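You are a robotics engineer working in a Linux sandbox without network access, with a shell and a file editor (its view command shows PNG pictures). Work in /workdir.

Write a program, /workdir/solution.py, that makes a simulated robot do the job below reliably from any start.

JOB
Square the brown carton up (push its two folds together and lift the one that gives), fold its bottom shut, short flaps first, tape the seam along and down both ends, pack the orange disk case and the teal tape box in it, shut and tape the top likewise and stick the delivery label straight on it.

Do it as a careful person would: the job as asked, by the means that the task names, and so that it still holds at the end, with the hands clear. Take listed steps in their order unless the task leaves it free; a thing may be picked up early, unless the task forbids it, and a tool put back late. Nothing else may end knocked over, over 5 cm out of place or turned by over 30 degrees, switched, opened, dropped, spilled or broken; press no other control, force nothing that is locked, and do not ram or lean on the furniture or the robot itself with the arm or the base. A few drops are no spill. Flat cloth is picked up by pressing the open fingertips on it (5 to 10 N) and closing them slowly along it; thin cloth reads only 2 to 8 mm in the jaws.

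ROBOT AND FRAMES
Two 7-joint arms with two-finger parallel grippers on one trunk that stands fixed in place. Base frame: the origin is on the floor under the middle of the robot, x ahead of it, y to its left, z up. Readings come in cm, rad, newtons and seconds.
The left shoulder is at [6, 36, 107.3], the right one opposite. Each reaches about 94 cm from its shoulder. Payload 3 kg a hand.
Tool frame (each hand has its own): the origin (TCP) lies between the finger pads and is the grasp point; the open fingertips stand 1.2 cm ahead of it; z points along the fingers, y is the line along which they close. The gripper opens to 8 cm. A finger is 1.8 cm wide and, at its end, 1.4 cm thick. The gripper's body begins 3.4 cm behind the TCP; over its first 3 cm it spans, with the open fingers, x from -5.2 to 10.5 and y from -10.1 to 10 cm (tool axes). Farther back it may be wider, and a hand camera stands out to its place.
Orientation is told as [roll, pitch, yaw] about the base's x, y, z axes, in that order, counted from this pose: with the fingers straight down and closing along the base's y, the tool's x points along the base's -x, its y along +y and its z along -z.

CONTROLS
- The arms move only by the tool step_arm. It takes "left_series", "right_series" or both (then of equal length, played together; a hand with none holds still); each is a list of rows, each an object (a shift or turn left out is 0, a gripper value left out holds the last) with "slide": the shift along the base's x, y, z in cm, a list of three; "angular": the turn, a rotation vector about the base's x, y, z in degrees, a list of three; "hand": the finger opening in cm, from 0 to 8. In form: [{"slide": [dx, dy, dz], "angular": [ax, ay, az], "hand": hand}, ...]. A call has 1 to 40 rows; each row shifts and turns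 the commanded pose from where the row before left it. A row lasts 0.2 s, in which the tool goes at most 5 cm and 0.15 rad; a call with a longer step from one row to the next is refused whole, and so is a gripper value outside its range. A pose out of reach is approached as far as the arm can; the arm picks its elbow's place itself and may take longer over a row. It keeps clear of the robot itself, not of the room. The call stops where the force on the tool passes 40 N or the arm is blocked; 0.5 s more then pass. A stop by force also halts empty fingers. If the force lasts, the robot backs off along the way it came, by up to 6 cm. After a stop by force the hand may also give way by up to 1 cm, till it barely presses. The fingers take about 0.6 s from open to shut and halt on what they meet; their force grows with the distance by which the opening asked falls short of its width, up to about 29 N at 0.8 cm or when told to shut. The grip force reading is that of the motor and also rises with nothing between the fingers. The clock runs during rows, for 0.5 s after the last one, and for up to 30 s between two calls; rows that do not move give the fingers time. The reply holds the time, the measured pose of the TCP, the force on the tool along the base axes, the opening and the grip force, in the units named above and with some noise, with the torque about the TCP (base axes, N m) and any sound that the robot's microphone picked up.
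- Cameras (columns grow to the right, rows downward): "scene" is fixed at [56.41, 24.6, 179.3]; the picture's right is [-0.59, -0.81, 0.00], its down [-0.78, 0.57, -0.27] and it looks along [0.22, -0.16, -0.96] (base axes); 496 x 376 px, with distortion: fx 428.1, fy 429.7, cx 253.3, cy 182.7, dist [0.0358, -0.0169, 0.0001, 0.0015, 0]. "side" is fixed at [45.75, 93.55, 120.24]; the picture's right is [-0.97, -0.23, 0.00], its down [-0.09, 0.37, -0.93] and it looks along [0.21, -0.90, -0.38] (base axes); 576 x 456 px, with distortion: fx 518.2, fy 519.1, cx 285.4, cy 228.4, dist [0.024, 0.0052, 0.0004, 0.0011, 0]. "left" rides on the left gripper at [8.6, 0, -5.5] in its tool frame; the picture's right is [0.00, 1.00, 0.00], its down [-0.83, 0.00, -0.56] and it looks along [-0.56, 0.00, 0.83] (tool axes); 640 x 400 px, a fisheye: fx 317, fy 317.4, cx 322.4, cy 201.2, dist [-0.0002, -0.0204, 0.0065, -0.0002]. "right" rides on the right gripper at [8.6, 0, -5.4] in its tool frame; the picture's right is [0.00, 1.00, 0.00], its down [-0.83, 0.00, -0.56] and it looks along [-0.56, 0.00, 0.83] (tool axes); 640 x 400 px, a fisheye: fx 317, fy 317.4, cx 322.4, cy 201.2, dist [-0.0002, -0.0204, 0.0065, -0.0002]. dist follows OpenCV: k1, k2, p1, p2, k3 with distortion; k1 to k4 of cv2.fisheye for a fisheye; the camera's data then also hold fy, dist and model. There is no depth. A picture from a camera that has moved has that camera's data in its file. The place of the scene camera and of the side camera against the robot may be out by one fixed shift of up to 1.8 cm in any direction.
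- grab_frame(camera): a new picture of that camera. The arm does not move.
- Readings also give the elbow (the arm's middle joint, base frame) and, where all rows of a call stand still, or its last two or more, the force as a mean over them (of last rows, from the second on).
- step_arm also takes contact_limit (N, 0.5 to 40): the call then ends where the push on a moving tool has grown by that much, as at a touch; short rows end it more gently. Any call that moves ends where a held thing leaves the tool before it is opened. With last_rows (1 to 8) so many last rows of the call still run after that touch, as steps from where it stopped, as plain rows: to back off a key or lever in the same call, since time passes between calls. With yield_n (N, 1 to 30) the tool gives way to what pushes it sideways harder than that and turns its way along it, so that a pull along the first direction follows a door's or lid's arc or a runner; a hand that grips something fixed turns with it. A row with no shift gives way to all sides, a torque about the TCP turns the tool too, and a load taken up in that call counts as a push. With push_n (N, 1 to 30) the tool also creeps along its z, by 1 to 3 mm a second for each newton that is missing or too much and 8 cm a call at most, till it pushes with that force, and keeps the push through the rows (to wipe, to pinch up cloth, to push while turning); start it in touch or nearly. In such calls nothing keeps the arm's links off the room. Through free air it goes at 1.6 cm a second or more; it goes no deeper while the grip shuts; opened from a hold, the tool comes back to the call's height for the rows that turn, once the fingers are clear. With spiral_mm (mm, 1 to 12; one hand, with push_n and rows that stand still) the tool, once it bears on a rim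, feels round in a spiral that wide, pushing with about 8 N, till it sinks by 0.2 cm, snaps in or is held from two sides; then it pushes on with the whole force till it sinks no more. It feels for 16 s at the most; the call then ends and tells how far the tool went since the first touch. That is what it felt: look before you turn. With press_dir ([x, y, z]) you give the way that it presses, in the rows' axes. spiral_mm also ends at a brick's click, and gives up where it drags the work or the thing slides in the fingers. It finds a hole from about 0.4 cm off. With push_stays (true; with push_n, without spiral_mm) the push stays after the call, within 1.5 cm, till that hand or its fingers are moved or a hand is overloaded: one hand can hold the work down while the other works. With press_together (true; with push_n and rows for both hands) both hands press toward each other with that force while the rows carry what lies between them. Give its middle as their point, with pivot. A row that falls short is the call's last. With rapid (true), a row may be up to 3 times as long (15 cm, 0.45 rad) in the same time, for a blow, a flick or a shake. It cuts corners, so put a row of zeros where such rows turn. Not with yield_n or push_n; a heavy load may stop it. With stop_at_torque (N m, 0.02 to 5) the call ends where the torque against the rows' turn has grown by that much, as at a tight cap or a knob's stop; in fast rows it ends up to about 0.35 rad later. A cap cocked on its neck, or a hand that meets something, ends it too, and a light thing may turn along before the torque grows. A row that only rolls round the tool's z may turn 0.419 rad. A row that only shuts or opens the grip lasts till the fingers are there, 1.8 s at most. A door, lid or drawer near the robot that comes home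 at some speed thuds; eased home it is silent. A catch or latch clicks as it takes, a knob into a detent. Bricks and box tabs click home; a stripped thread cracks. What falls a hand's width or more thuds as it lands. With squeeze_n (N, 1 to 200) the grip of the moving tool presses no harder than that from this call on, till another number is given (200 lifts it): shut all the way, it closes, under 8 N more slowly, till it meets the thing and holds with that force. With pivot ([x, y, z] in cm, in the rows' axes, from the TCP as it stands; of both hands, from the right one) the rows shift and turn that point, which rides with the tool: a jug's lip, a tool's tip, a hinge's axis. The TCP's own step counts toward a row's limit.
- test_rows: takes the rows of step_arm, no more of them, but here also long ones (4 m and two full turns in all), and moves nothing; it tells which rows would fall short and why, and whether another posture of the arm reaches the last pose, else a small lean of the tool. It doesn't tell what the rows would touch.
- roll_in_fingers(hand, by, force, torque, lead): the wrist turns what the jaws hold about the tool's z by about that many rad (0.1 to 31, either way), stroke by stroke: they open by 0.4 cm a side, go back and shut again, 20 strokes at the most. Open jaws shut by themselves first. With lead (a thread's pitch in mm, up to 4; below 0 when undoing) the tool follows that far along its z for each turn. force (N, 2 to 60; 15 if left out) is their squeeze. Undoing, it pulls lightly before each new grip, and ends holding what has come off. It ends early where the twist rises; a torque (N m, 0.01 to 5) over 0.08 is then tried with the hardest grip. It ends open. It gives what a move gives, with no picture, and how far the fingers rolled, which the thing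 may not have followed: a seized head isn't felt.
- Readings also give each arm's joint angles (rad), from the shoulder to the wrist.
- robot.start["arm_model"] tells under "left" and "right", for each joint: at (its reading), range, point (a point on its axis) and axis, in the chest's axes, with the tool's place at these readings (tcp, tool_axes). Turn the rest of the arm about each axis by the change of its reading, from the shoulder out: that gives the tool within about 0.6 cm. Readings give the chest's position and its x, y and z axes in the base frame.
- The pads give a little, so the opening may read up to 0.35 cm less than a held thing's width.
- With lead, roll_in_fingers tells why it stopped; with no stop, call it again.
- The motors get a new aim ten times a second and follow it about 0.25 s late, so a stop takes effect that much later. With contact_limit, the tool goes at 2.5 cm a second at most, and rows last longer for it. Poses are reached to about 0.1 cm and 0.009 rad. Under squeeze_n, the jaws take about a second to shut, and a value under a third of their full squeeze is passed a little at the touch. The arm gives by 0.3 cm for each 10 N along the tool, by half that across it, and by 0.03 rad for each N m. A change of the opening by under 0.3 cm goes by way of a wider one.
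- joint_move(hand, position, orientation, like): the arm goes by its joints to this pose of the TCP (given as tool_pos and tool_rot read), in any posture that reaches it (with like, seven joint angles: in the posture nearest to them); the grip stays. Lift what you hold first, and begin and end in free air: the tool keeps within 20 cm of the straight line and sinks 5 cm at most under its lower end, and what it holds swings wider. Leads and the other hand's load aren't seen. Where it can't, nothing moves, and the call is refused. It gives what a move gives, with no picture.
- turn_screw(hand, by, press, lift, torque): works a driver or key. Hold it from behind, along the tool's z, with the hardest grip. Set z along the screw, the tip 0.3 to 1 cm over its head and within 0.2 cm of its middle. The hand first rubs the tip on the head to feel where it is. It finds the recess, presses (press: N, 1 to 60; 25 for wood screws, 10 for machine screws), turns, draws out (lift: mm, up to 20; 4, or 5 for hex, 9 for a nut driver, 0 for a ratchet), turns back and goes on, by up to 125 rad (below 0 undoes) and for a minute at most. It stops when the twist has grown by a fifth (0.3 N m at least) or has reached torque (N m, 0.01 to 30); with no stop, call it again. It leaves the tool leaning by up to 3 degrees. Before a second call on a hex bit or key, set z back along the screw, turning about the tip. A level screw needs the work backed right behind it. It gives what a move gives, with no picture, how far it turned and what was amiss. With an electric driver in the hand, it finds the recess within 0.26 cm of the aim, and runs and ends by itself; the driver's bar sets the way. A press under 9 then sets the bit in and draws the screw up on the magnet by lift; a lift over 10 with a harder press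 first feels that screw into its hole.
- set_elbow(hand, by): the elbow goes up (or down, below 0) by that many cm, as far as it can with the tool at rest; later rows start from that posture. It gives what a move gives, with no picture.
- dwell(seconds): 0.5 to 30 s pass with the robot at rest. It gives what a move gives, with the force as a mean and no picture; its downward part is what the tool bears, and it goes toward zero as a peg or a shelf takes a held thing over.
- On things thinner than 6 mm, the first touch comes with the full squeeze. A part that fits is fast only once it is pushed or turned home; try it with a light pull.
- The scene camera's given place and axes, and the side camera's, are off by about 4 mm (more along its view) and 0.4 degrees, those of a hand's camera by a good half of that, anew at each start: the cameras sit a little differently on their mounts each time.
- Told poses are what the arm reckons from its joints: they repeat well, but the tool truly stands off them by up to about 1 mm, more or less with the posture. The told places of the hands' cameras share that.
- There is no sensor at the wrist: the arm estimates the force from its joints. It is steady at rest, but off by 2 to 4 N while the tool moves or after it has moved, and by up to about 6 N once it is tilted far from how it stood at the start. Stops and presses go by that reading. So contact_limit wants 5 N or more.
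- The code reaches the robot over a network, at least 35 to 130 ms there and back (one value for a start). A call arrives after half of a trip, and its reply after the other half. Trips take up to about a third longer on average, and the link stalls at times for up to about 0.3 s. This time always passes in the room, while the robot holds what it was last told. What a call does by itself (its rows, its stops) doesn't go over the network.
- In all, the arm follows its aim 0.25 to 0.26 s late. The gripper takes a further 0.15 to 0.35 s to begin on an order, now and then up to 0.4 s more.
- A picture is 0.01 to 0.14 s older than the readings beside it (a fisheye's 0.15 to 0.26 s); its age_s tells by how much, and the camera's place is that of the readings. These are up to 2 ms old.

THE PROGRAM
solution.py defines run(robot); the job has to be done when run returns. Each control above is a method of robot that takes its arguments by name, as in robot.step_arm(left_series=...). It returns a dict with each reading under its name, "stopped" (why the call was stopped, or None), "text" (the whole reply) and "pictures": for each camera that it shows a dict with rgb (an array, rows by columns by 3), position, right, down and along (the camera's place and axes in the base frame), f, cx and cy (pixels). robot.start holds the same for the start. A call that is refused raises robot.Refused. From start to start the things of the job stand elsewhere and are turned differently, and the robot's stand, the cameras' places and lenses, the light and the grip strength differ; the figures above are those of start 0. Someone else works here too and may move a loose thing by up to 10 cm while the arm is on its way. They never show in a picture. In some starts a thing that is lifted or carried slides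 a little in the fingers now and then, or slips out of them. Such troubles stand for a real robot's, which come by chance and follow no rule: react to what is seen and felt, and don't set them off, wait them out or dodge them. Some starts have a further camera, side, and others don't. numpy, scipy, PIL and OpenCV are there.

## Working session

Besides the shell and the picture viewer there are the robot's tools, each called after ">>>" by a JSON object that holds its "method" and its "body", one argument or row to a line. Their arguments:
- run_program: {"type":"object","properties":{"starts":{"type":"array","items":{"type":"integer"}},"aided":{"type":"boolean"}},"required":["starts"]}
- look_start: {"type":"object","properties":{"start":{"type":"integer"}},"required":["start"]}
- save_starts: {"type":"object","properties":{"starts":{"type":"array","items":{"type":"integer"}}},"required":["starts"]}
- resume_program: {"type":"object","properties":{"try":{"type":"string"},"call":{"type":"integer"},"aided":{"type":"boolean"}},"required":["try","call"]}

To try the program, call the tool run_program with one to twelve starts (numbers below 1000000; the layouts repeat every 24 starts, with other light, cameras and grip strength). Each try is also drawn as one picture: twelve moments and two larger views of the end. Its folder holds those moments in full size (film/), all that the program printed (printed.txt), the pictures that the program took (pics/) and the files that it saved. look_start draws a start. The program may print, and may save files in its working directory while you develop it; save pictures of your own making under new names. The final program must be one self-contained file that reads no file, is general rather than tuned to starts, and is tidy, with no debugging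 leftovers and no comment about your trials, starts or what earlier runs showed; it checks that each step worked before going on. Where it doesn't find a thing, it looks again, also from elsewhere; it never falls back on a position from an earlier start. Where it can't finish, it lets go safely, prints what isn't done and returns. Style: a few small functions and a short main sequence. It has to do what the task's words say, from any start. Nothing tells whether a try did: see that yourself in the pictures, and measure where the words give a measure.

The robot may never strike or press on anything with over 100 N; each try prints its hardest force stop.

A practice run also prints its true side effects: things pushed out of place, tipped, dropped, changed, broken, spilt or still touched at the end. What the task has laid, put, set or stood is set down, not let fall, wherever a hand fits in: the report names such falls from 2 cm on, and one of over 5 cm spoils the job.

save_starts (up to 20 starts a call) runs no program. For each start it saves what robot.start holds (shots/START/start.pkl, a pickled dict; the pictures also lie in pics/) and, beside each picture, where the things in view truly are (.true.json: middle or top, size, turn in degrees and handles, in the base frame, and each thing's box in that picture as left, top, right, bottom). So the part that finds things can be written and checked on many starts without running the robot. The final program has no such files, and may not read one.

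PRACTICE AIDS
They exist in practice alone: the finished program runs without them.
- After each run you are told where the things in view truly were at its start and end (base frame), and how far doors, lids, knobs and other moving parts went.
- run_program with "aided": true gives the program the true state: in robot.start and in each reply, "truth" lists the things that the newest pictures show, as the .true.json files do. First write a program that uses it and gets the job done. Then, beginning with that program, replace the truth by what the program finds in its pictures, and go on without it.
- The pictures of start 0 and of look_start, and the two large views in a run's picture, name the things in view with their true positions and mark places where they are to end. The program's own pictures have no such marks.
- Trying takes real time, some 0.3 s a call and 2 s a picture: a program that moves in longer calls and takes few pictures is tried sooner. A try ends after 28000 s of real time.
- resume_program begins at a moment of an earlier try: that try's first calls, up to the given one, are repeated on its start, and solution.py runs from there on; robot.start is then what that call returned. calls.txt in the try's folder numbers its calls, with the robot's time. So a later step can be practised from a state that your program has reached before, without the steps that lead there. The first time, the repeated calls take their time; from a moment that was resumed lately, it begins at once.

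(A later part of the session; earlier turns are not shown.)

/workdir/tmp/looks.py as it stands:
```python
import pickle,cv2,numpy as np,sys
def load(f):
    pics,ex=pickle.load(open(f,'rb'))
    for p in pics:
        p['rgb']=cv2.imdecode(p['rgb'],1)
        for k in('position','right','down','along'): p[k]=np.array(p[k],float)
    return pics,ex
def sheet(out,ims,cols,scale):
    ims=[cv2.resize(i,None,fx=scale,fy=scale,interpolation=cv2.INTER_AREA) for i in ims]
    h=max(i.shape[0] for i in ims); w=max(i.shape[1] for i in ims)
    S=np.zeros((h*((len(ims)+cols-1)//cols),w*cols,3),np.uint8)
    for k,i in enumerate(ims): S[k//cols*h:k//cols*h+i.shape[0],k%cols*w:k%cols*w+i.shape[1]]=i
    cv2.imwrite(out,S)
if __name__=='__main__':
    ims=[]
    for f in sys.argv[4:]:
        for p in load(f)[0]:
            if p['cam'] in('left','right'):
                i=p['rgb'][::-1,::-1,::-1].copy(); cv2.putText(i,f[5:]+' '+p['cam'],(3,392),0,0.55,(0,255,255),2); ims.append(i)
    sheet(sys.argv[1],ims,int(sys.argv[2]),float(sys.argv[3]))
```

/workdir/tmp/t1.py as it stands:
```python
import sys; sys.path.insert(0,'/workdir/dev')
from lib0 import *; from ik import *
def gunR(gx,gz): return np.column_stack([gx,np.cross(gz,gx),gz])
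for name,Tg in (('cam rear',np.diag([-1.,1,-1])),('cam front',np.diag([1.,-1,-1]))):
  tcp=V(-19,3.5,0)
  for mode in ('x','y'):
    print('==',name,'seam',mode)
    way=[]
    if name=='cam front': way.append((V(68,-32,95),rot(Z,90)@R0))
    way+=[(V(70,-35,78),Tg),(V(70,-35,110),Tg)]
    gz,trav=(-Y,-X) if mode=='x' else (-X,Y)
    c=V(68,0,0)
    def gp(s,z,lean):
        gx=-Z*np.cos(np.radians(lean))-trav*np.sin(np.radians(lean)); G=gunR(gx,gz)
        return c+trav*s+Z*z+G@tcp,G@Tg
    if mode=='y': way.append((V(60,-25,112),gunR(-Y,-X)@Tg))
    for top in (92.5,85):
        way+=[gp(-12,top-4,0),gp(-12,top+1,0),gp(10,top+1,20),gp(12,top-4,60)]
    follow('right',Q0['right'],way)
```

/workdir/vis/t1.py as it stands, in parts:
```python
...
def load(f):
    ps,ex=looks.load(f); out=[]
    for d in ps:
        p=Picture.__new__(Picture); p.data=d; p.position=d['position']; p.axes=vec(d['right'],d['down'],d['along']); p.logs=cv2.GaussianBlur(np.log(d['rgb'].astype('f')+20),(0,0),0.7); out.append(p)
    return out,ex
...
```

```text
truly, parts that move: brown carton back bottom flap turns from 90 (shut) to 0 (open) degrees: 0 at the start, 0 to 90.5 on the way, 90 at the end; brown carton right bottom flap turns from 90 (shut) to 0 (open) degrees: -0 at the start, -0 to 164.7 on the way, 94 at the end; brown carton back wall turns from 90 (shut) to 0 (open) degrees: 178 at the start, 45 to 178 on the way, 92.6 at the end; brown carton front bottom flap turns from 90 (shut) to 0 (open) degrees: 0 at the start, -2 to 90.5 on the way, 90 at the end; brown carton left bottom flap turns from 90 (shut) to 0 (open) degrees: 0 at the start, 0 to 164.2 on the way, 89.7 at the end; brown carton back top flap turns from 90 (shut) to 0 (open) degrees: 0 at the start, -99.8 to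 90.5 on the way, 90.4 at the end; brown carton left wall turns from 90 (shut) to 0 (open) degrees: 2 at the start, 2 to 135 on the way, 87.4 at the end; brown carton left top flap turns from 90 (shut) to 0 (open) degrees: 0 at the start, -48.7 to 163.9 on the way, 97.3 at the end

start 54: the program ran to its end; ended at 407 s after 187 calls; force stops 0; side effects: none; picture: runs/051_start54/film.png
truly, at the start (base frame, cm): brown carton middle [63.7, -25.6, 75.2], turned -90.0 degrees; orange disk case middle [63.6, -2.3, 76.7], turned -152.0 degrees; brown carton inside top [59.5, -25.6, 82.8], turned -90.0 degrees; teal tape box middle [78.0, 4.1, 76.2], turned -118.0 degrees; delivery label middle [89.6, -5.3, 82.5], turned -70.0 degrees; brown carton back bottom flap middle [55.2, -40.7, 76.1], turned to 0.0 degrees (shut 90.0, open 0.0); brown carton right bottom flap middle [55.6, -43.7, 75.4], turned to -0.0 degrees (shut 90.0, open 0.0); brown carton back wall middle [63.8, -40.6, 76.1], turned to 178.0 degrees (shut 90.0, open 0.0); brown carton front bottom flap middle [55.1, -25.7, 75.2], turned to 0.0 degrees (shut 90.0, open 0.0); brown carton right wall middle [63.9, -43.6, 75.4], turned to 2.0 degrees (shut 90.0, open 0.0); brown carton left bottom flap middle [55.4, -22.7, 75.8], turned to 0.0 degrees (shut 90.0, open 0.0); brown carton left wall middle [63.7, -22.6, 75.8], turned to 2.0 degrees (shut 90.0, open 0.0); brown carton back top flap middle [72.5, -40.5, 76.1], turned to 0.0 degrees (shut 90.0, open 0.0); brown carton right top flap middle [72.1, -43.5, 75.4], turned to -0.0 degrees (shut 90.0, open 0.0); brown carton front top flap middle [72.4, -25.5, 75.2], turned to 0.0 degrees (shut 90.0, open 0.0); brown carton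 left top flap middle [71.9, -22.5, 75.8], turned to 0.0 degrees (shut 90.0, open 0.0)
truly, at the end (base frame, cm): brown carton middle [64.8, -14.8, 87.4], turned 0.0 degrees; orange disk case middle [59.7, 34.1, 76.7], turned 90.0 degrees; brown carton inside top [64.8, -7.1, 91.6], turned 0.0 degrees; teal tape box middle [60.0, 23.9, 76.2], turned -90.0 degrees; delivery label middle [89.6, -5.3, 82.5], turned -70.0 degrees; brown carton front bottom flap middle [64.8, -11.9, 94.7], turned to 50.1 degrees (shut 90.0, open 0.0); brown carton left bottom flap middle [58.2, -7.3, 91.4], turned to 96.8 degrees (shut 90.0, open 0.0); brown carton left wall middle [54.4, -7.2, 87.4], turned to 87.4 degrees (shut 90.0, open 0.0); brown carton back bottom flap middle [65.4, -2.4, 94.7], turned to 49.4 degrees (shut 90.0, open 0.0); brown carton back wall middle [65.4, 0.5, 87.4], turned to 92.6 degrees (shut 90.0, open 0.0); brown carton right bottom flap middle [72.0, -7.0, 91.3], turned to 98.0 degrees (shut 90.0, open 0.0); brown carton left top flap middle [54.4, -7.2, 79.2], turned to -0.0 degrees (shut 90.0, open 0.0); red tape gun middle [68.2, -43.2, 79.6], turned 25.0 degrees; brown carton front top flap middle [64.8, -14.8, 78.8], turned to 1.0 degrees (shut 90.0, open 0.0)
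truly, parts that move: brown carton back bottom flap turns from 90 (shut) to 0 (open) degrees: 0 at the start, 0 to 85.8 on the way, 49.4 at the end; brown carton right bottom flap turns from 90 (shut) to 0 (open) degrees: -0 at the start, -0 to 164.8 on the way, 98 at the end; brown carton back wall turns from 90 (shut) to 0 (open) degrees: 178 at the start, 45 to 178 on the way, 92.6 at the end; brown carton front bottom flap turns from 90 (shut) to 0 (open) degrees: 0 at the start, -2 to 86.9 on the way, 50.1 at the end; brown carton right wall turns from 90 (shut) to 0 (open) degrees: 2 at the start, 2 to 135 on the way, 87.4 at the end; brown carton left bottom flap turns from 90 (shut) to 0 (open) degrees: 0 at the start, 0 to 162.7 on the way, 96.8 at the end; brown carton left wall turns from 90 (shut) to 0 (open) degrees: 2 at the start, 2 to 135 on the way, 87.4 at the end; brown carton back top flap turns from 90 (shut) to 0 (open) degrees: 0 at the start, 0 to 1.4 on the way, 1.1 at the end
tape_seam: stopped in row 2 (right hand): the held thing left the tool; the commanded pose is now the measured one
   at #124 ['tape_seam:694', 'hold_shut:623', 'move:152']
Stopped: the tape gun is not to be seen. Not done: tape the bottom, pack the case and the tape box, fold the top shut, tape the top, stick the label on.
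   at #185 ['tape:877', 'locate:780']

start 55: the program ran to its end; ended at 881 s after 375 calls; force stops 0; side effects: none; picture: runs/051_start55/film.png
truly, at the start (base frame, cm): brown carton middle [74.8, -3.1, 75.2], turned -101.0 degrees; orange disk case middle [80.4, 36.3, 76.7], turned 29.0 degrees; brown carton inside top [70.7, -2.3, 82.8], turned -101.0 degrees; teal tape box middle [67.7, 19.4, 76.2], turned -76.0 degrees; delivery label middle [92.5, 28.5, 82.5], turned -81.0 degrees; brown carton back bottom flap middle [63.4, -16.1, 76.1], turned to 0.0 degrees (shut 90.0, open 0.0); brown carton right bottom flap middle [63.2, -19.1, 75.4], turned to -0.0 degrees (shut 90.0, open 0.0); brown carton back wall middle [71.9, -17.8, 76.1], turned to 178.0 degrees (shut 90.0, open 0.0); brown carton front bottom flap middle [66.4, -1.4, 75.2], turned to 0.0 degrees (shut 90.0, open 0.0); brown carton left bottom flap middle [67.4, 1.5, 75.8], turned to 0.0 degrees (shut 90.0, open 0.0); brown carton back top flap middle [80.3, -19.5, 76.1], turned to 0.0 degrees (shut 90.0, open 0.0); brown carton left wall middle [75.4, -0.2, 75.8], turned to 2.0 degrees (shut 90.0, open 0.0); brown carton front top flap middle [83.3, -4.8, 75.2], turned to 0.0 degrees (shut 90.0, open 0.0); brown carton left top flap middle [83.5, -1.8, 75.8], turned to 0.0 degrees (shut 90.0, open 0.0); red tape gun middle [86.8, -32.6, 77.9], turned 0.0 degrees
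truly, at the end (base frame, cm): brown carton middle [67.3, -12.8, 80.0], turned 174.0 degrees; orange disk case middle [67.8, -4.5, 77.1], turned 174.0 degrees; brown carton inside top [68.1, -5.2, 75.8], turned 174.0 degrees; teal tape box middle [67.9, -4.2, 79.9], turned 174.0 degrees; delivery label middle [67.9, -1.6, 85.0], turned -96.0 degrees; brown carton back top flap middle [67.8, -1.3, 84.8], turned to 90.4 degrees (shut 90.0, open 0.0); brown carton front top flap middle [67.7, -9.0, 84.8], turned to 90.4 degrees (shut 90.0, open 0.0); brown carton right top flap middle [60.9, -4.3, 83.8], turned to 99.0 degrees (shut 90.0, open 0.0); brown carton back wall middle [68.2, 2.5, 80.0], turned to 92.6 degrees (shut 90.0, open 0.0); brown carton right wall middle [57.1, -4.0, 80.0], turned to 87.4 degrees (shut 90.0, open 0.0); brown carton left top flap middle [74.6, -6.0, 83.9], turned to 98.2 degrees (shut 90.0, open 0.0); brown carton right bottom flap middle [60.9, -4.3, 75.6], turned to 89.9 degrees (shut 90.0, open 0.0); brown carton back bottom flap middle [67.8, -1.3, 75.2], turned to 90.0 degrees (shut 90.0, open 0.0); brown carton front bottom flap middle [67.7, -9.0, 75.2], turned to 90.0 degrees (shut 90.0, open 0.0); brown carton left wall middle [78.4, -6.2, 80.0], turned to 87.4 degrees (shut 90.0, open 0.0); brown carton left bottom flap middle [74.6, -6.0, 75.8], turned to 93.7 degrees (shut 90.0, open 0.0)
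truly, parts that move: brown carton back bottom flap turns from 90 (shut) to 0 (open) degrees: 0 at the start, 0 to 90.5 on the way, 90 at the end; brown carton right bottom flap turns from 90 (shut) to 0 (open) degrees: -0 at the start, -0 to 164.8 on the way, 89.9 at the end; brown carton back wall turns from 90 (shut) to 0 (open) degrees: 178 at the start, 45 to 178 on the way, 92.6 at the end; brown carton front bottom flap turns from 90 (shut) to 0 (open) degrees: 0 at the start, -2.1 to 90.5 on the way, 90 at the end; brown carton left bottom flap turns from 90 (shut) to 0 (open) degrees: 0 at the start, 0 to 163.4 on the way, 93.7 at the end; brown carton back top flap turns from 90 (shut) to 0 (open) degrees: 0 at the start, -98 to 90.5 on the way, 90.4 at the end; brown carton left wall turns from 90 (shut) to 0 (open) degrees: 2 at the start, 2 to 135 on the way, 87.4 at the end; brown carton front top flap turns from 90 (shut) to 0 (open) degrees: 0 at the start, -98.3 to 90.5 on the way, 90.4 at the end

start 56: the program ran to its end; ended at 817 s after 367 calls; force stops 0; side effects: none; picture: runs/051_start56/film.png
truly, at the start (base frame, cm): brown carton middle [74.1, -16.2, 75.2], turned -81.0 degrees; orange disk case middle [61.3, 18.7, 76.7], turned 106.0 degrees; brown carton inside top [69.9, -16.8, 82.8], turned -81.0 degrees; teal tape box middle [73.9, 11.1, 76.2], turned 3.0 degrees; delivery label middle [89.8, 8.0, 82.5], turned -88.0 degrees; brown carton back bottom flap middle [67.8, -32.3, 76.1], turned to 0.0 degrees (shut 90.0, open 0.0); brown carton right bottom flap middle [68.7, -35.2, 75.4], turned to -0.0 degrees (shut 90.0, open 0.0); brown carton front bottom flap middle [65.5, -17.5, 75.2], turned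 to 0.0 degrees (shut 90.0, open 0.0); brown carton left bottom flap middle [65.5, -14.4, 75.8], turned to 0.0 degrees (shut 90.0, open 0.0); brown carton back wall middle [76.4, -31.0, 76.1], turned to 178.0 degrees (shut 90.0, open 0.0); brown carton left wall middle [73.6, -13.2, 75.8], turned to 2.0 degrees (shut 90.0, open 0.0); red tape gun middle [71.4, -48.9, 77.9], turned -6.0 degrees; brown carton back top flap middle [84.9, -29.7, 76.1], turned to 0.0 degrees (shut 90.0, open 0.0); brown carton front top flap middle [82.6, -14.8, 75.2], turned to 0.0 degrees (shut 90.0, open 0.0); brown carton left top flap middle [81.8, -11.9, 75.8], turned to 0.0 degrees (shut 90.0, open 0.0)
truly, at the end (base frame, cm): brown carton middle [67.0, -14.6, 80.0], turned 180.0 degrees; orange disk case middle [66.7, -5.9, 77.0], turned 0.0 degrees; brown carton inside top [67.0, -7.0, 75.8], turned 180.0 degrees; teal tape box middle [66.6, -5.9, 79.9], turned -180.0 degrees; delivery label middle [66.5, -3.2, 85.0], turned -90.0 degrees; brown carton back top flap middle [66.4, -3.1, 84.8], turned to 90.3 degrees (shut 90.0, open 0.0); brown carton front top flap middle [67.0, -10.8, 84.8], turned to 90.4 degrees (shut 90.0, open 0.0); brown carton right top flap middle [59.8, -6.8, 83.9], turned to 97.3 degrees (shut 90.0, open 0.0); brown carton back wall middle [66.4, 0.7, 80.0], turned to 92.6 degrees (shut 90.0, open 0.0); brown carton right wall middle [56.0, -6.9, 80.0], turned to 87.4 degrees (shut 90.0, open 0.0); brown carton left top flap middle [73.6, -7.1, 83.9], turned to 98.2 degrees (shut 90.0, open 0.0); brown carton right bottom flap middle [59.8, -6.8, 75.9], turned to 94.9 degrees (shut 90.0, open 0.0); brown carton back bottom flap middle [66.4, -3.1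, 75.2], turned to 90.0 degrees (shut 90.0, open 0.0); brown carton front bottom flap middle [67.0, -10.8, 75.2], turned to 90.0 degrees (shut 90.0, open 0.0); brown carton left wall middle [77.4, -7.0, 80.0], turned to 87.4 degrees (shut 90.0, open 0.0); brown carton left bottom flap middle [73.6, -7.1, 75.9], turned to 95.4 degrees (shut 90.0, open 0.0)
truly, parts that move: brown carton back bottom flap turns from 90 (shut) to 0 (open) degrees: 0 at the start, 0 to 90.5 on the way, 90 at the end; brown carton right bottom flap turns from 90 (shut) to 0 (open) degrees: -0 at the start, -0 to 165.1 on the way, 94.9 at the end; brown carton front bottom flap turns from 90 (shut) to 0 (open) degrees: 0 at the start, -2.1 to 90.5 on the way, 90 at the end; brown carton left bottom flap turns from 90 (shut) to 0 (open) degrees: 0 at the start, 0 to 166.2 on the way, 95.4 at the end; brown carton back wall turns from 90 (shut) to 0 (open) degrees: 178 at the start, 45 to 178 on the way, 92.6 at the end; brown carton left wall turns from 90 (shut) to 0 (open) degrees: 2 at the start, 2 to 135 on the way, 87.4 at the end; brown carton back top flap turns from 90 (shut) to 0 (open) degrees: 0 at the start, -99.6 to 90.5 on the way, 90.3 at the end; brown carton front top flap turns from 90 (shut) to 0 (open) degrees: 0 at the start, -98.4 to 90.5 on the way, 90.4 at the end

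start 57: the program ran to its end; ended at 838 s after 366 calls; force stops 0; side effects: none; picture: runs/051_start57/film.png
truly, at the start (base frame, cm): brown carton middle [69.2, -6.5, 75.2], turned -62.0 degrees; orange disk case middle [70.4, 31.3, 76.7], turned -46.0 degrees; brown carton inside top [65.5, -8.5, 82.8], turned -62.0 degrees; teal tape box middle [61.7, 11.4, 76.2], turned 82.0 degrees; delivery label middle [84.6, 27.5, 82.5], turned -107.0 degrees; brown carton front bottom flap middle [61.6, -10.5, 75.2], turned to 0.0 degrees (shut 90.0, open 0.0); brown carton left bottom flap middle [60.5, -7.7, 75.8], turned to 0.0 degrees (shut 90.0, open 0.0); brown carton back bottom flap middle [68.6, -23.8, 76.1], turned to 0.0 degrees (shut 90.0, open 0.0); brown carton right bottom flap middle [70.3, -26.3, 75.4], turned to -0.0 degrees (shut 90.0, open 0.0); brown carton left wall middle [67.8, -3.9, 75.8], turned to 2.0 degrees (shut 90.0, open 0.0); brown carton back wall middle [76.2, -19.8, 76.1], turned to 178.0 degrees (shut 90.0, open 0.0); red tape gun middle [74.9, -38.2, 77.9], turned 14.0 degrees; brown carton left top flap middle [75.1, 0.0, 75.8], turned to 0.0 degrees (shut 90.0, open 0.0); label feeder middle [87.1, 26.8, 78.7], turned -107.0 degrees
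truly, at the end (base frame, cm): brown carton middle [66.3, -15.1, 80.0], turned -177.0 degrees; orange disk case middle [65.4, -6.6, 77.2], turned -178.0 degrees; brown carton inside top [65.9, -7.5, 75.8], turned -177.0 degrees; teal tape box middle [65.3, -6.6, 80.1], turned 2.0 degrees; delivery label middle [65.2, -3.9, 85.0], turned -87.0 degrees; brown carton back top flap middle [65.0, -3.6, 84.8], turned to 90.4 degrees (shut 90.0, open 0.0); brown carton front top flap middle [66.1, -11.3, 84.8], turned to 90.4 degrees (shut 90.0, open 0.0); brown carton right top flap middle [58.7, -7.7, 83.9], turned to 97.3 degrees (shut 90.0, open 0.0); brown carton back wall middle [64.8, 0.2, 80.0], turned to 92.6 degrees (shut 90.0, open 0.0); brown carton right wall middle [54.9, -8.1, 80.0], turned to 87.4 degrees (shut 90.0, open 0.0); brown carton left top flap middle [72.5, -7.2, 83.8], turned to 99.4 degrees (shut 90.0, open 0.0); brown carton right bottom flap middle [58.7, -7.7, 75.8], turned to 94.1 degrees (shut 90.0, open 0.0); brown carton back bottom flap middle [65.0, -3.6, 75.2], turned to 90.0 degrees (shut 90.0, open 0.0); brown carton front bottom flap middle [66.1, -11.3, 75.2], turned to 90.0 degrees (shut 90.0, open 0.0); brown carton left wall middle [76.2, -6.9, 80.0], turned to 87.4 degrees (shut 90.0, open 0.0); brown carton left bottom flap middle [72.4, -7.3, 75.5], turned to 89.7 degrees (shut 90.0, open 0.0)
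truly, parts that move: brown carton front bottom flap turns from 90 (shut) to 0 (open) degrees: 0 at the start, -2 to 90.5 on the way, 90 at the end; brown carton left bottom flap turns from 90 (shut) to 0 (open) degrees: 0 at the start, 0 to 162.4 on the way, 89.7 at the end; brown carton back bottom flap turns from 90 (shut) to 0 (open) degrees: 0 at the start, 0 to 90.5 on the way, 90 at the end; brown carton right bottom flap turns from 90 (shut) to 0 (open) degrees: -0 at the start, -0 to 164.2 on the way, 94.1 at the end; brown carton left wall turns from 90 (shut) to 0 (open) degrees: 2 at the start, 2 to 135 on the way, 87.4 at the end; brown carton back wall turns from 90 (shut) to 0 (open) degrees: 178 at the start, 45 to 178 on the way, 92.6 at the end; brown carton left top flap turns from 90 (shut) to 0 (open) degrees: 0 at the start, -50.7 to 167.3 on the way, 99.4 at the end; brown carton back top flap turns from 90 (shut) to 0 (open) degrees: 0 at the start, -98.3 to 90.5 on the way, 90.4 at the end

start 58: the program ran to its end; ended at 1029 s after 477 calls; force stops 0; side effects: none; picture: runs/051_start58/film.png
truly, at the start (base frame, cm): brown carton middle [63.9, -12.0, 75.2], turned -91.0 degrees; orange disk case middle [75.8, 10.1, 76.7], turned -53.0 degrees; brown carton inside top [59.7, -11.9, 82.8], turned -91.0 degrees; teal tape box middle [63.5, 20.0, 76.2], turned 64.0 degrees; delivery label middle [90.0, 5.5, 82.5], turned -104.0 degrees; brown carton back wall middle [63.5, -27.0, 76.1], turned to 178.0 degrees (shut 90.0, open 0.0); brown carton back bottom flap middle [54.9, -26.8, 76.1], turned to 0.0 degrees (shut 90.0, open 0.0); brown carton right wall middle [63.5, -30.0, 75.4], turned to 2.0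 degrees (shut 90.0, open 0.0); brown carton right bottom flap middle [55.2, -29.8, 75.4], turned to -0.0 degrees (shut 90.0, open 0.0); brown carton back top flap middle [72.2, -27.2, 76.1], turned to 0.0 degrees (shut 90.0, open 0.0); brown carton right top flap middle [71.7, -30.2, 75.4], turned to -0.0 degrees (shut 90.0, open 0.0); brown carton front bottom flap middle [55.2, -11.8, 75.2], turned to 0.0 degrees (shut 90.0, open 0.0); brown carton left wall middle [63.9, -9.0, 75.8], turned to 2.0 degrees (shut 90.0, open 0.0); brown carton left bottom flap middle [55.7, -8.8, 75.8], turned to 0.0 degrees (shut 90.0, open 0.0); brown carton front top flap middle [72.5, -12.2, 75.2], turned to 0.0 degrees (shut 90.0, open 0.0); brown carton left top flap middle [72.2, -9.1, 75.8], turned to 0.0 degrees (shut 90.0, open 0.0)
truly, at the end (base frame, cm): brown carton middle [65.9, -15.3, 80.0], turned -179.0 degrees; orange disk case middle [65.5, -6.9, 77.0], turned -179.0 degrees; brown carton inside top [65.8, -7.6, 75.8], turned -179.0 degrees; teal tape box middle [65.7, -6.9, 79.9], turned 1.0 degrees; delivery label middle [65.1, -4.1, 85.0], turned -90.0 degrees; brown carton back top flap middle [65.1, -3.8, 84.8], turned to 90.3 degrees (shut 90.0, open 0.0); brown carton front top flap middle [65.9, -11.5, 84.8], turned to 90.5 degrees (shut 90.0, open 0.0); brown carton right top flap middle [58.6, -7.6, 84.1], turned to 95.0 degrees (shut 90.0, open 0.0); brown carton back wall middle [65.0, 0.0, 80.0], turned to 92.6 degrees (shut 90.0, open 0.0); brown carton right wall middle [54.8, -7.8, 80.0], turned to 87.4 degrees (shut 90.0, open 0.0); brown carton left top flap middle [72.4, -7.7, 83.7], turned to 100.7 degrees (shut 90.0, open 0.0); brown carton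 right bottom flap middle [58.6, -7.6, 75.9], turned to 95.2 degrees (shut 90.0, open 0.0); brown carton back bottom flap middle [65.1, -3.8, 75.2], turned to 90.0 degrees (shut 90.0, open 0.0); brown carton front bottom flap middle [65.9, -11.5, 75.2], turned to 90.0 degrees (shut 90.0, open 0.0); brown carton left wall middle [76.2, -7.5, 80.0], turned to 87.4 degrees (shut 90.0, open 0.0); brown carton left bottom flap middle [72.4, -7.7, 75.8], turned to 93.8 degrees (shut 90.0, open 0.0)
truly, parts that move: brown carton back wall turns from 90 (shut) to 0 (open) degrees: 178 at the start, 45 to 178 on the way, 92.6 at the end; brown carton back bottom flap turns from 90 (shut) to 0 (open) degrees: 0 at the start, 0 to 90.5 on the way, 90 at the end; brown carton right wall turns from 90 (shut) to 0 (open) degrees: 2 at the start, 2 to 135 on the way, 87.4 at the end; brown carton right bottom flap turns from 90 (shut) to 0 (open) degrees: -0 at the start, -0 to 166.1 on the way, 95.2 at the end; brown carton back top flap turns from 90 (shut) to 0 (open) degrees: 0 at the start, -98.7 to 90.4 on the way, 90.3 at the end; brown carton right top flap turns from 90 (shut) to 0 (open) degrees: -0 at the start, -52.1 to 160.1 on the way, 95 at the end; brown carton front bottom flap turns from 90 (shut) to 0 (open) degrees: 0 at the start, -2 to 90.5 on the way, 90 at the end; brown carton left wall turns from 90 (shut) to 0 (open) degrees: 2 at the start, 2 to 135 on the way, 87.4 at the end
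tape_seam: stopped in row 15 (right hand): the held thing left the tool; the commanded pose is now the measured one
   at #128 ['tape_seam:695', 'run_tape:665', 'roll:655', 'move:152']
put_in: stopped in row 9 (left hand): the held thing left the tool; the commanded pose is now the measured one
   at #240 ['put_in:706', 'move:152']
tape_seam: the fingers missed the tape gun
   at #358 ['tape_seam:692']

start 59: the program ran to its end; ended at 858 s after 368 calls; force stops 0; side effects: none; picture: runs/051_start59/film.png
truly, at the start (base frame, cm): brown carton middle [67.2, -17.0, 75.2], turned -81.0 degrees; orange disk case middle [62.8, 19.8, 76.7], turned 4.0 degrees; brown carton inside top [63.0, -17.6, 82.8], turned -81.0 degrees; teal tape box middle [61.0, 3.1, 76.2], turned -39.0 degrees; delivery label middle [82.2, 13.2, 82.5], turned -64.0 degrees; brown carton back bottom flap middle [60.9, -33.1, 76.1], turned to 0.0 degrees (shut 90.0, open 0.0); brown carton front bottom flap middle [58.7, -18.3, 75.2], turned to 0.0 degrees (shut 90.0, open 0.0); brown carton left bottom flap middle [58.6, -15.2, 75.8], turned to 0.0 degrees (shut 90.0, open 0.0); brown carton right bottom flap middle [61.8, -36.0, 75.4], turned to -0.0 degrees (shut 90.0, open 0.0); brown carton back wall middle [69.5, -31.8, 76.1], turned to 178.0 degrees (shut 90.0, open 0.0); brown carton left wall middle [66.8, -14.0, 75.8], turned to 2.0 degrees (shut 90.0, open 0.0); brown carton right wall middle [69.9, -34.8, 75.4], turned to 2.0 degrees (shut 90.0, open 0.0); brown carton back top flap middle [78.0, -30.5, 76.1], turned to 0.0 degrees (shut 90.0, open 0.0); brown carton left top flap middle [74.9, -12.8, 75.8], turned to 0.0 degrees (shut 90.0, open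 0.0); brown carton front top flap middle [75.7, -15.7, 75.2], turned to 0.0 degrees (shut 90.0, open 0.0); brown carton right top flap middle [78.1, -33.5, 75.4], turned to -0.0 degrees (shut 90.0, open 0.0)
truly, at the end (base frame, cm): brown carton middle [63.1, -17.2, 80.0], turned -179.0 degrees; orange disk case middle [62.8, -8.6, 77.0], turned -179.0 degrees; brown carton inside top [63.1, -9.6, 75.8], turned -179.0 degrees; teal tape box middle [62.8, -8.8, 79.9], turned -180.0 degrees; delivery label middle [62.8, -5.9, 85.0], turned -90.0 degrees; brown carton back top flap middle [62.4, -5.7, 84.8], turned to 90.4 degrees (shut 90.0, open 0.0); brown carton front top flap middle [63.1, -13.4, 84.8], turned to 90.5 degrees (shut 90.0, open 0.0); brown carton right top flap middle [55.8, -9.5, 83.9], turned to 97.6 degrees (shut 90.0, open 0.0); brown carton back wall middle [62.4, -1.9, 80.0], turned to 92.6 degrees (shut 90.0, open 0.0); brown carton right wall middle [52.1, -9.7, 80.0], turned to 87.4 degrees (shut 90.0, open 0.0); brown carton left top flap middle [69.7, -9.7, 83.7], turned to 100.9 degrees (shut 90.0, open 0.0); brown carton right bottom flap middle [55.9, -9.5, 75.9], turned to 94.7 degrees (shut 90.0, open 0.0); brown carton back bottom flap middle [62.4, -5.7, 75.2], turned to 90.0 degrees (shut 90.0, open 0.0); brown carton front bottom flap middle [63.1, -13.4, 75.2], turned to 90.0 degrees (shut 90.0, open 0.0); brown carton left wall middle [73.4, -9.5, 80.0], turned to 87.4 degrees (shut 90.0, open 0.0); brown carton left bottom flap middle [69.6, -9.7, 75.9], turned to 94.6 degrees (shut 90.0, open 0.0)
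truly, parts that move: brown carton back bottom flap turns from 90 (shut) to 0 (open) degrees: 0 at the start, 0 to 90.5 on the way, 90 at the end; brown carton front bottom flap turns from 90 (shut) to 0 (open) degrees: 0 at the start, -2.1 to 90.5 on the way, 90 at the end; brown carton left bottom flap turns from 90 (shut) to 0 (open) degrees: 0 at the start, 0 to 164.1 on the way, 94.6 at the end; brown carton right bottom flap turns from 90 (shut) to 0 (open) degrees: -0 at the start, -0 to 164.9 on the way, 94.7 at the end; brown carton back wall turns from 90 (shut) to 0 (open) degrees: 178 at the start, 45 to 178 on the way, 92.6 at the end; brown carton left wall turns from 90 (shut) to 0 (open) degrees: 2 at the start, 2 to 135 on the way, 87.4 at the end; brown carton right wall turns from 90 (shut) to 0 (open) degrees: 2 at the start, 2 to 135 on the way, 87.4 at the end; brown carton back top flap turns from 90 (shut) to 0 (open) degrees: 0 at the start, -98.9 to 90.5 on the way, 90.4 at the end
```

```bash
cd /workdir; for s in 51 54 58; do echo == $s; grep -B6 -A8 "left the tool" runs/051_start$s/moves.txt | grep -E "take:|tape_seam|hold_shut|run_tape|put_back|back_off|left the tool|put_in" | sed 's/| l p[^|]*|/|/' | cut -c1-170; grep GUN runs/051_start$s/looks.txt | cut -c1-80; done; ls runs/051_start54/ | grep -i gun; python3 tmp/looks.py tmp/o.png 3 0.66 $(ls runs/051_start54/look*GUN.pkl | sed -n '4,6p')
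```

```text
== 51
#177 hold_shut:623 t392.7 | r p[68.3 -42.14 89.95] F[0.3 -0.1 -3.8] o2.2 g30  
#178 hold_shut:626 t394.2 | r p[68.28 -42.19 89.95] F[0.4 -0.6 -3.7] o2.2 g30  
#179 hold_shut:626 t395.4 | r p[68.28 -42.19 89.95] F[1.3 -0.1 -4.1] o2.2 g30  
#180 hold_shut:626 t396.8 | r p[68.27 -42.19 89.95] F[1.2 -0.3 -4.9] o2.2 g30  
#181 hold_shut:626 t398.5 | r p[68.27 -42.21 89.96] F[-0.3 -0.7 -5.3] o2.2 g30  
#182 hold_shut:627 t400.3 | r p[68.25 -42.19 89.98] F[1.0 0.4 -6.3] o2.2 g30  
#183 run_tape:665 t403.4 | r p[75.43 -32.23 101.1] F[-0.5 0.8 0.7] o0.0 g24  stopped in row 13 (right hand): the held thing left the tool; the commanded pose is now the m
#184 back_off:491 t404.9 | r p[75.38 -32.24 107.02] F[0.4 -0.5 -0.8] o0.0 g23  
#185 back_off:491 t407.3 | r p[75.4 -32.23 106.99] F[0.4 0.9 1.0] o0.0 g23  
      GUN 77.2 -52.2 6 s0.47 
2 #11 GUN 77.5 -52.5 4 s0.46  
27 #170 GUN 77.5 -52.5 5 s0.52  
28 #173 GUN 77.3 -52.4 5 s0.64  
30 #196 GUN 68.2 -40.2 4 s0.25  
31 #200 GUN 68.5 -32.8 -46 s0.38  
32 #207 GUN 68.8 -32.7 -46 s0.66  
33 #210 GUN 69.0 -32.7 -46 s0.68  
59 #390 GUN 80.0 -42.7 -66 s0.26  
60 #394 GUN 77.6 -52.2 5 s0.49  
61 #401 GUN 78.0 -52.6 4 s0.48  
62 #404 GUN 78.0 -52.3 4 s0.67  
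== 54
#118 take:467 t296.0 | r p[73.15 -60.03 83.14] F[0.2 -0.3 3.7] o7.99 g0  
#121 take:469 t300.2 | r p[73.13 -60.09 78.05] F[0.7 -1.5 2.3] o7.99 g0  
#122 take:470 t301.8 | r p[73.11 -60.11 78.07] F[0.6 -1.0 1.2] o2.2 g43  
#123 tape_seam:693 t304.6 | r p[68.23 -42.33 90.02] F[0.3 -4.3 2.6] o0.0 g33 thud 
#124 hold_shut:623 t305.6 | r p[68.21 -42.35 90.06] F[-0.9 1.0 2.5] o0.0 g33  stopped in row 2 (right hand): the held thing left the tool; the commanded pose is now the m
#125 back_off:491 t308.2 | r p[68.21 -42.36 104.03] F[-0.6 -1.1 -0.8] o0.0 g33  
#126 back_off:491 t309.3 | r p[68.22 -42.34 104.0] F[1.1 -1.1 0.1] o0.0 g33  
      GUN 72.0 -60.4 6 s0.44 
2 #11 GUN 72.1 -60.2 6 s0.63  
16 #117 GUN 72.1 -60.2 6 s0.63  
17 #120 GUN 72.0 -60.1 6 s0.66  
19 #137 GUN 58.9 -48.1 5 s0.20  
20 #141 GUN 64.1 -45.8 -0 s0.20  
21 #148 GUN 63.9 -44.9 32 s0.14  
22 #152 GUN 64.1 -45.5 8 s0.20  
23 #159 GUN 63.7 -44.5 34 s0.15  
24 #163 GUN 63.7 -45.0 19 s0.17  
25 #170 GUN 63.8 -44.7 26 s0.18  
26 #174 GUN 64.0 -45.9 1 s0.20  
27 #181 GUN 63.9 -44.9 32 s0.15  
28 #185 GUN 64.0 -45.5 2 s0.21  
== 58
#122 hold_shut:623 t293.1 | r p[67.63 -42.65 90.01] F[-1.1 1.2 -4.2] o2.18 g41  
#123 hold_shut:626 t294.5 | r p[67.64 -42.66 90.01] F[1.3 0.4 -7.0] o2.18 g40  
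#124 hold_shut:626 t295.8 | r p[67.62 -42.66 90.02] F[1.5 1.6 -6.3] o2.18 g40  
#125 hold_shut:626 t297.2 | r p[67.62 -42.66 90.02] F[1.0 0.8 -5.3] o2.18 g40  
#126 hold_shut:626 t298.8 | r p[67.63 -42.66 90.02] F[1.8 1.5 -5.4] o2.18 g40  
#127 hold_shut:627 t300.7 | r p[67.61 -42.66 90.03] F[0.6 -0.4 -3.7] o2.18 g40  
#128 run_tape:665 t304.2 | r p[76.0 -30.86 103.01] F[-0.3 5.6 0.0] o0.0 g31  stopped in row 15 (right hand): the held thing left the tool; the commanded pose is now the m
#129 back_off:491 t305.5 | r p[75.93 -30.84 107.04] F[-0.2 2.7 -1.1] o0.0 g31  
#130 back_off:491 t307.9 | r p[75.96 -30.84 107.01] F[1.0 4.8 0.9] o0.0 g31  
#235 take:467 t538.6 | r p[51.96 -42.42 109.07] F[1.4 0.2 -1.2] o8.01 g0  
#238 take:469 t542.9 | r p[51.98 -42.43 109.05] F[1.0 -0.6 -1.4] o8.01 g0  
#239 take:470 t544.9 | r p[51.98 -42.43 109.05] F[-0.5 0.1 0.2] o8.01 g0  
#240 put_in:706 t547.4 | r p[51.92 -42.61 109.0] F[1.0 -0.5 -0.1] o8.01 g0 thud stopped in row 9 (left hand): the held thing left the tool; the commanded pose is now the 
#241 back_off:491 t548.4 | r p[51.93 -42.42 112.05] F[1.9 -0.8 0.1] o8.01 g0  
#242 back_off:491 t550.7 | r p[51.96 -42.43 112.06] F[2.1 -0.1 -1.3] o8.01 g0  
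      GUN 68.6 -49.9 14 s0.47 
2 #11 GUN 68.7 -49.8 14 s0.67  
16 #115 GUN 68.8 -49.9 14 s0.62  
17 #118 GUN 68.6 -49.7 14 s0.69  
19 #141 GUN 78.9 -40.4 52 s0.28  
20 #145 GUN 76.0 -25.9 -64 s0.32  
21 #152 GUN 76.1 -25.8 -64 s0.67  
22 #155 GUN 76.1 -25.8 -64 s0.68  
48 #345 GUN 76.4 -37.0 -111 s0.30  
49 #352 GUN 71.0 -38.4 -74 s0.32  
50 #355 GUN 71.4 -38.1 -76 s0.35  
52 #371 GUN 67.2 -45.5 -18 s0.32  
53 #378 GUN 68.5 -50.2 15 s0.67  
54 #381 GUN 68.6 -50.2 15 s0.68  
look02_GUN.pkl
look16_GUN.pkl
look17_GUN.pkl
look19_GUN.pkl
look20_GUN.pkl
look21_GUN.pkl
look22_GUN.pkl
look23_GUN.pkl
look24_GUN.pkl
look25_GUN.pkl
look26_GUN.pkl
look27_GUN.pkl
look28_GUN.pkl
```

View /workdir/tmp/o.png

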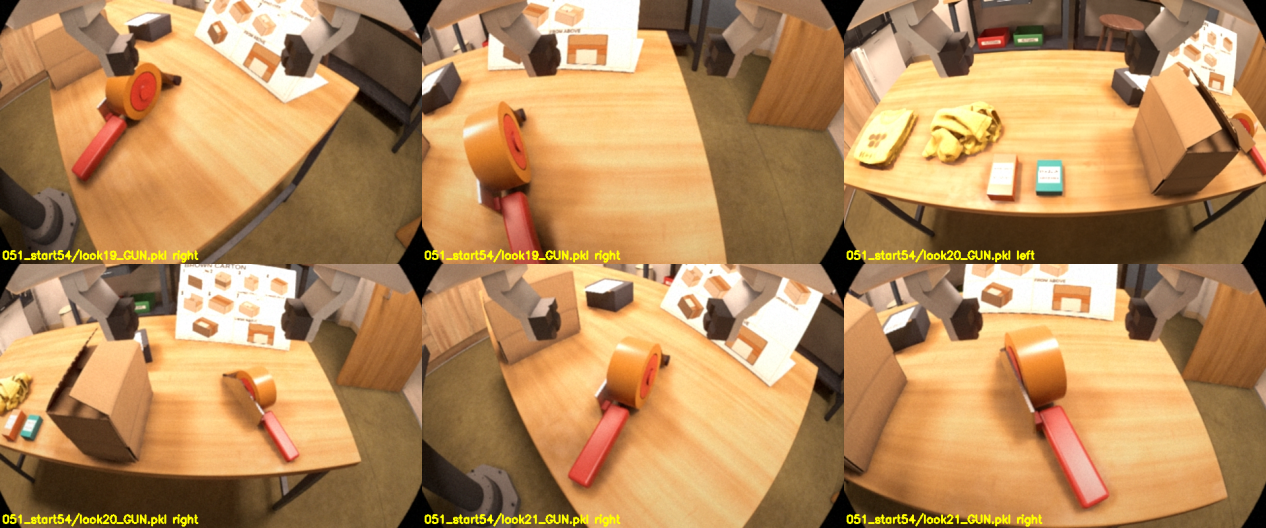

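```bash
cd /workdir; python3 - <<'E'
import json,glob
for f in sorted(glob.glob('shots/*/pics/*.true.json')+glob.glob('shots/*/*.true.json'))[:60]:
    t=json.load(open(f)); t=t.get('things',t) if isinstance(t,dict) else t
    g=[x for x in t if 'gun' in x['name']]
    if g: print(f,g); break
E
cat ex/d2.py; cat vis/t1.py; cat tmp/looks.py; python3 tmp/looks.py tmp/o.png 2 1 runs/051_start54/look16_GUN.pkl runs/051_start54/look17_GUN.pkl
```

```text
shots/1/pics/000_left.true.json [{'name': 'red tape gun', 'centre': [75.4, -28.6, 77.9], 'size': [30.7, 12.5, 5.8], 'yaw': 2.0, 'tilt': 0, 'foot_top_z': [75.0, 80.8], 'handles': [[66.1, -30.7, 77.9]], 'box': [-5, 216, 75, 330]}]

def truth(arms,name):
    T={}
    for c in ('scene','side','right'):
        with suppress(arms.robot.Refused): T.update(tdict(arms.call('grab_frame',camera=c).get('truth')))
    t=T.get(name); return t and (t['centre'],t['yaw'],t['tilt'])
def run(robot):
    arms=Arms(robot); box=Place(64.8,0.4,-1)
    scene=Scene(Place(65,0.5),None,None,SPREAD,box,{GUN:Place(73.9,-29.9,-3)})
    def dropit(arms,share):
        take(arms, RIGHT, GUN, locate(arms,scene,GUN), vec(1, 0, 3.1), hand(), 2.2, 200)
        a,b=arms.shifted(RIGHT, Z * 10), Place(box.x, box.y - 30).pose(Z * 30, hand())
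        if share is None:
            arms.move(RIGHT,a,b,step=3); put_back(arms,RIGHT); print('back',truth(arms,'red tape gun')); return
        m=(a[0]+(b[0]-a[0])*share,b[1],None)
        with suppress(Failed): arms.move(RIGHT,a,m,(m[0]+(b[0]-m[0])*0.2,b[1],5),b,b,b,b,step=3)
        arms.call('dwell',seconds=1.5)
        print('drop',share,truth(arms,'red tape gun'),flush=True)
        raise Failed('dropped')
    for share in (0.05,0.3,0.6,0.9,0.99):
        attempt(arms,dropit,share); attempt(arms,dropit,None)
import sys,os,time,glob; sys.path+=['/workdir/dev','/workdir/tmp']
import looks
exec(open('/workdir/src/a_base.py').read()+open('/workdir/src/b_see.py').read())
def load(f):
    ps,ex=looks.load(f); out=[]
    for d in ps:
        p=Picture.__new__(Picture); p.data=d; p.position=d['position']; p.axes=vec(d['right'],d['down'],d['along']); p.logs=cv2.GaussianBlur(np.log(d['rgb'].astype('f')+20),(0,0),0.7); out.append(p)
    return out,ex
if __name__=='__main__':
  for f,k in (('035_start14/look01',TUBE),('035_start14/look04',BOTTOM_HALF),('035_start14/look06',GUN),('035_start14/look07',BOTTOM_SHUT),('038_start14/look03',SPREAD),('038_start14/look04',CASE)):
    pics,ex=load(glob.glob(f'/workdir/runs/{f}*')[0]); T=Place(**ex['true']); g=Place(T.x+2.3,T.y-3.1,T.yaw+7); t=time.time()
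    s,_,p=match(pics,k,g,(12,12,45)); print(f,f'{s:.2f} {p.x-T.x:5.2f} {p.y-T.y:5.2f} {p.yaw-T.yaw:4.1f}',round(time.time()-t,1))
import pickle,cv2,numpy as np,sys
def load(f):
    pics,ex=pickle.load(open(f,'rb'))
    for p in pics:
        p['rgb']=cv2.imdecode(p['rgb'],1)
        for k in('position','right','down','along'): p[k]=np.array(p[k],float)
    return pics,ex
def sheet(out,ims,cols,scale):
    ims=[cv2.resize(i,None,fx=scale,fy=scale,interpolation=cv2.INTER_AREA) for i in ims]
    h=max(i.shape[0] for i in ims); w=max(i.shape[1] for i in ims)
    S=np.zeros((h*((len(ims)+cols-1)//cols),w*cols,3),np.uint8)
    for k,i in enumerate(ims): S[k//cols*h:k//cols*h+i.shape[0],k%cols*w:k%cols*w+i.shape[1]]=i
    cv2.imwrite(out,S)
if __name__=='__main__':
    ims=[]
    for f in sys.argv[4:]:
        for p in load(f)[0]:
            if p['cam'] in('left','right'):
                i=p['rgb'][::-1,::-1,::-1].copy(); cv2.putText(i,f[5:]+' '+p['cam'],(3,392),0,0.55,(0,255,255),2); ims.append(i)
    sheet(sys.argv[1],ims,int(sys.argv[2]),float(sys.argv[3]))
```

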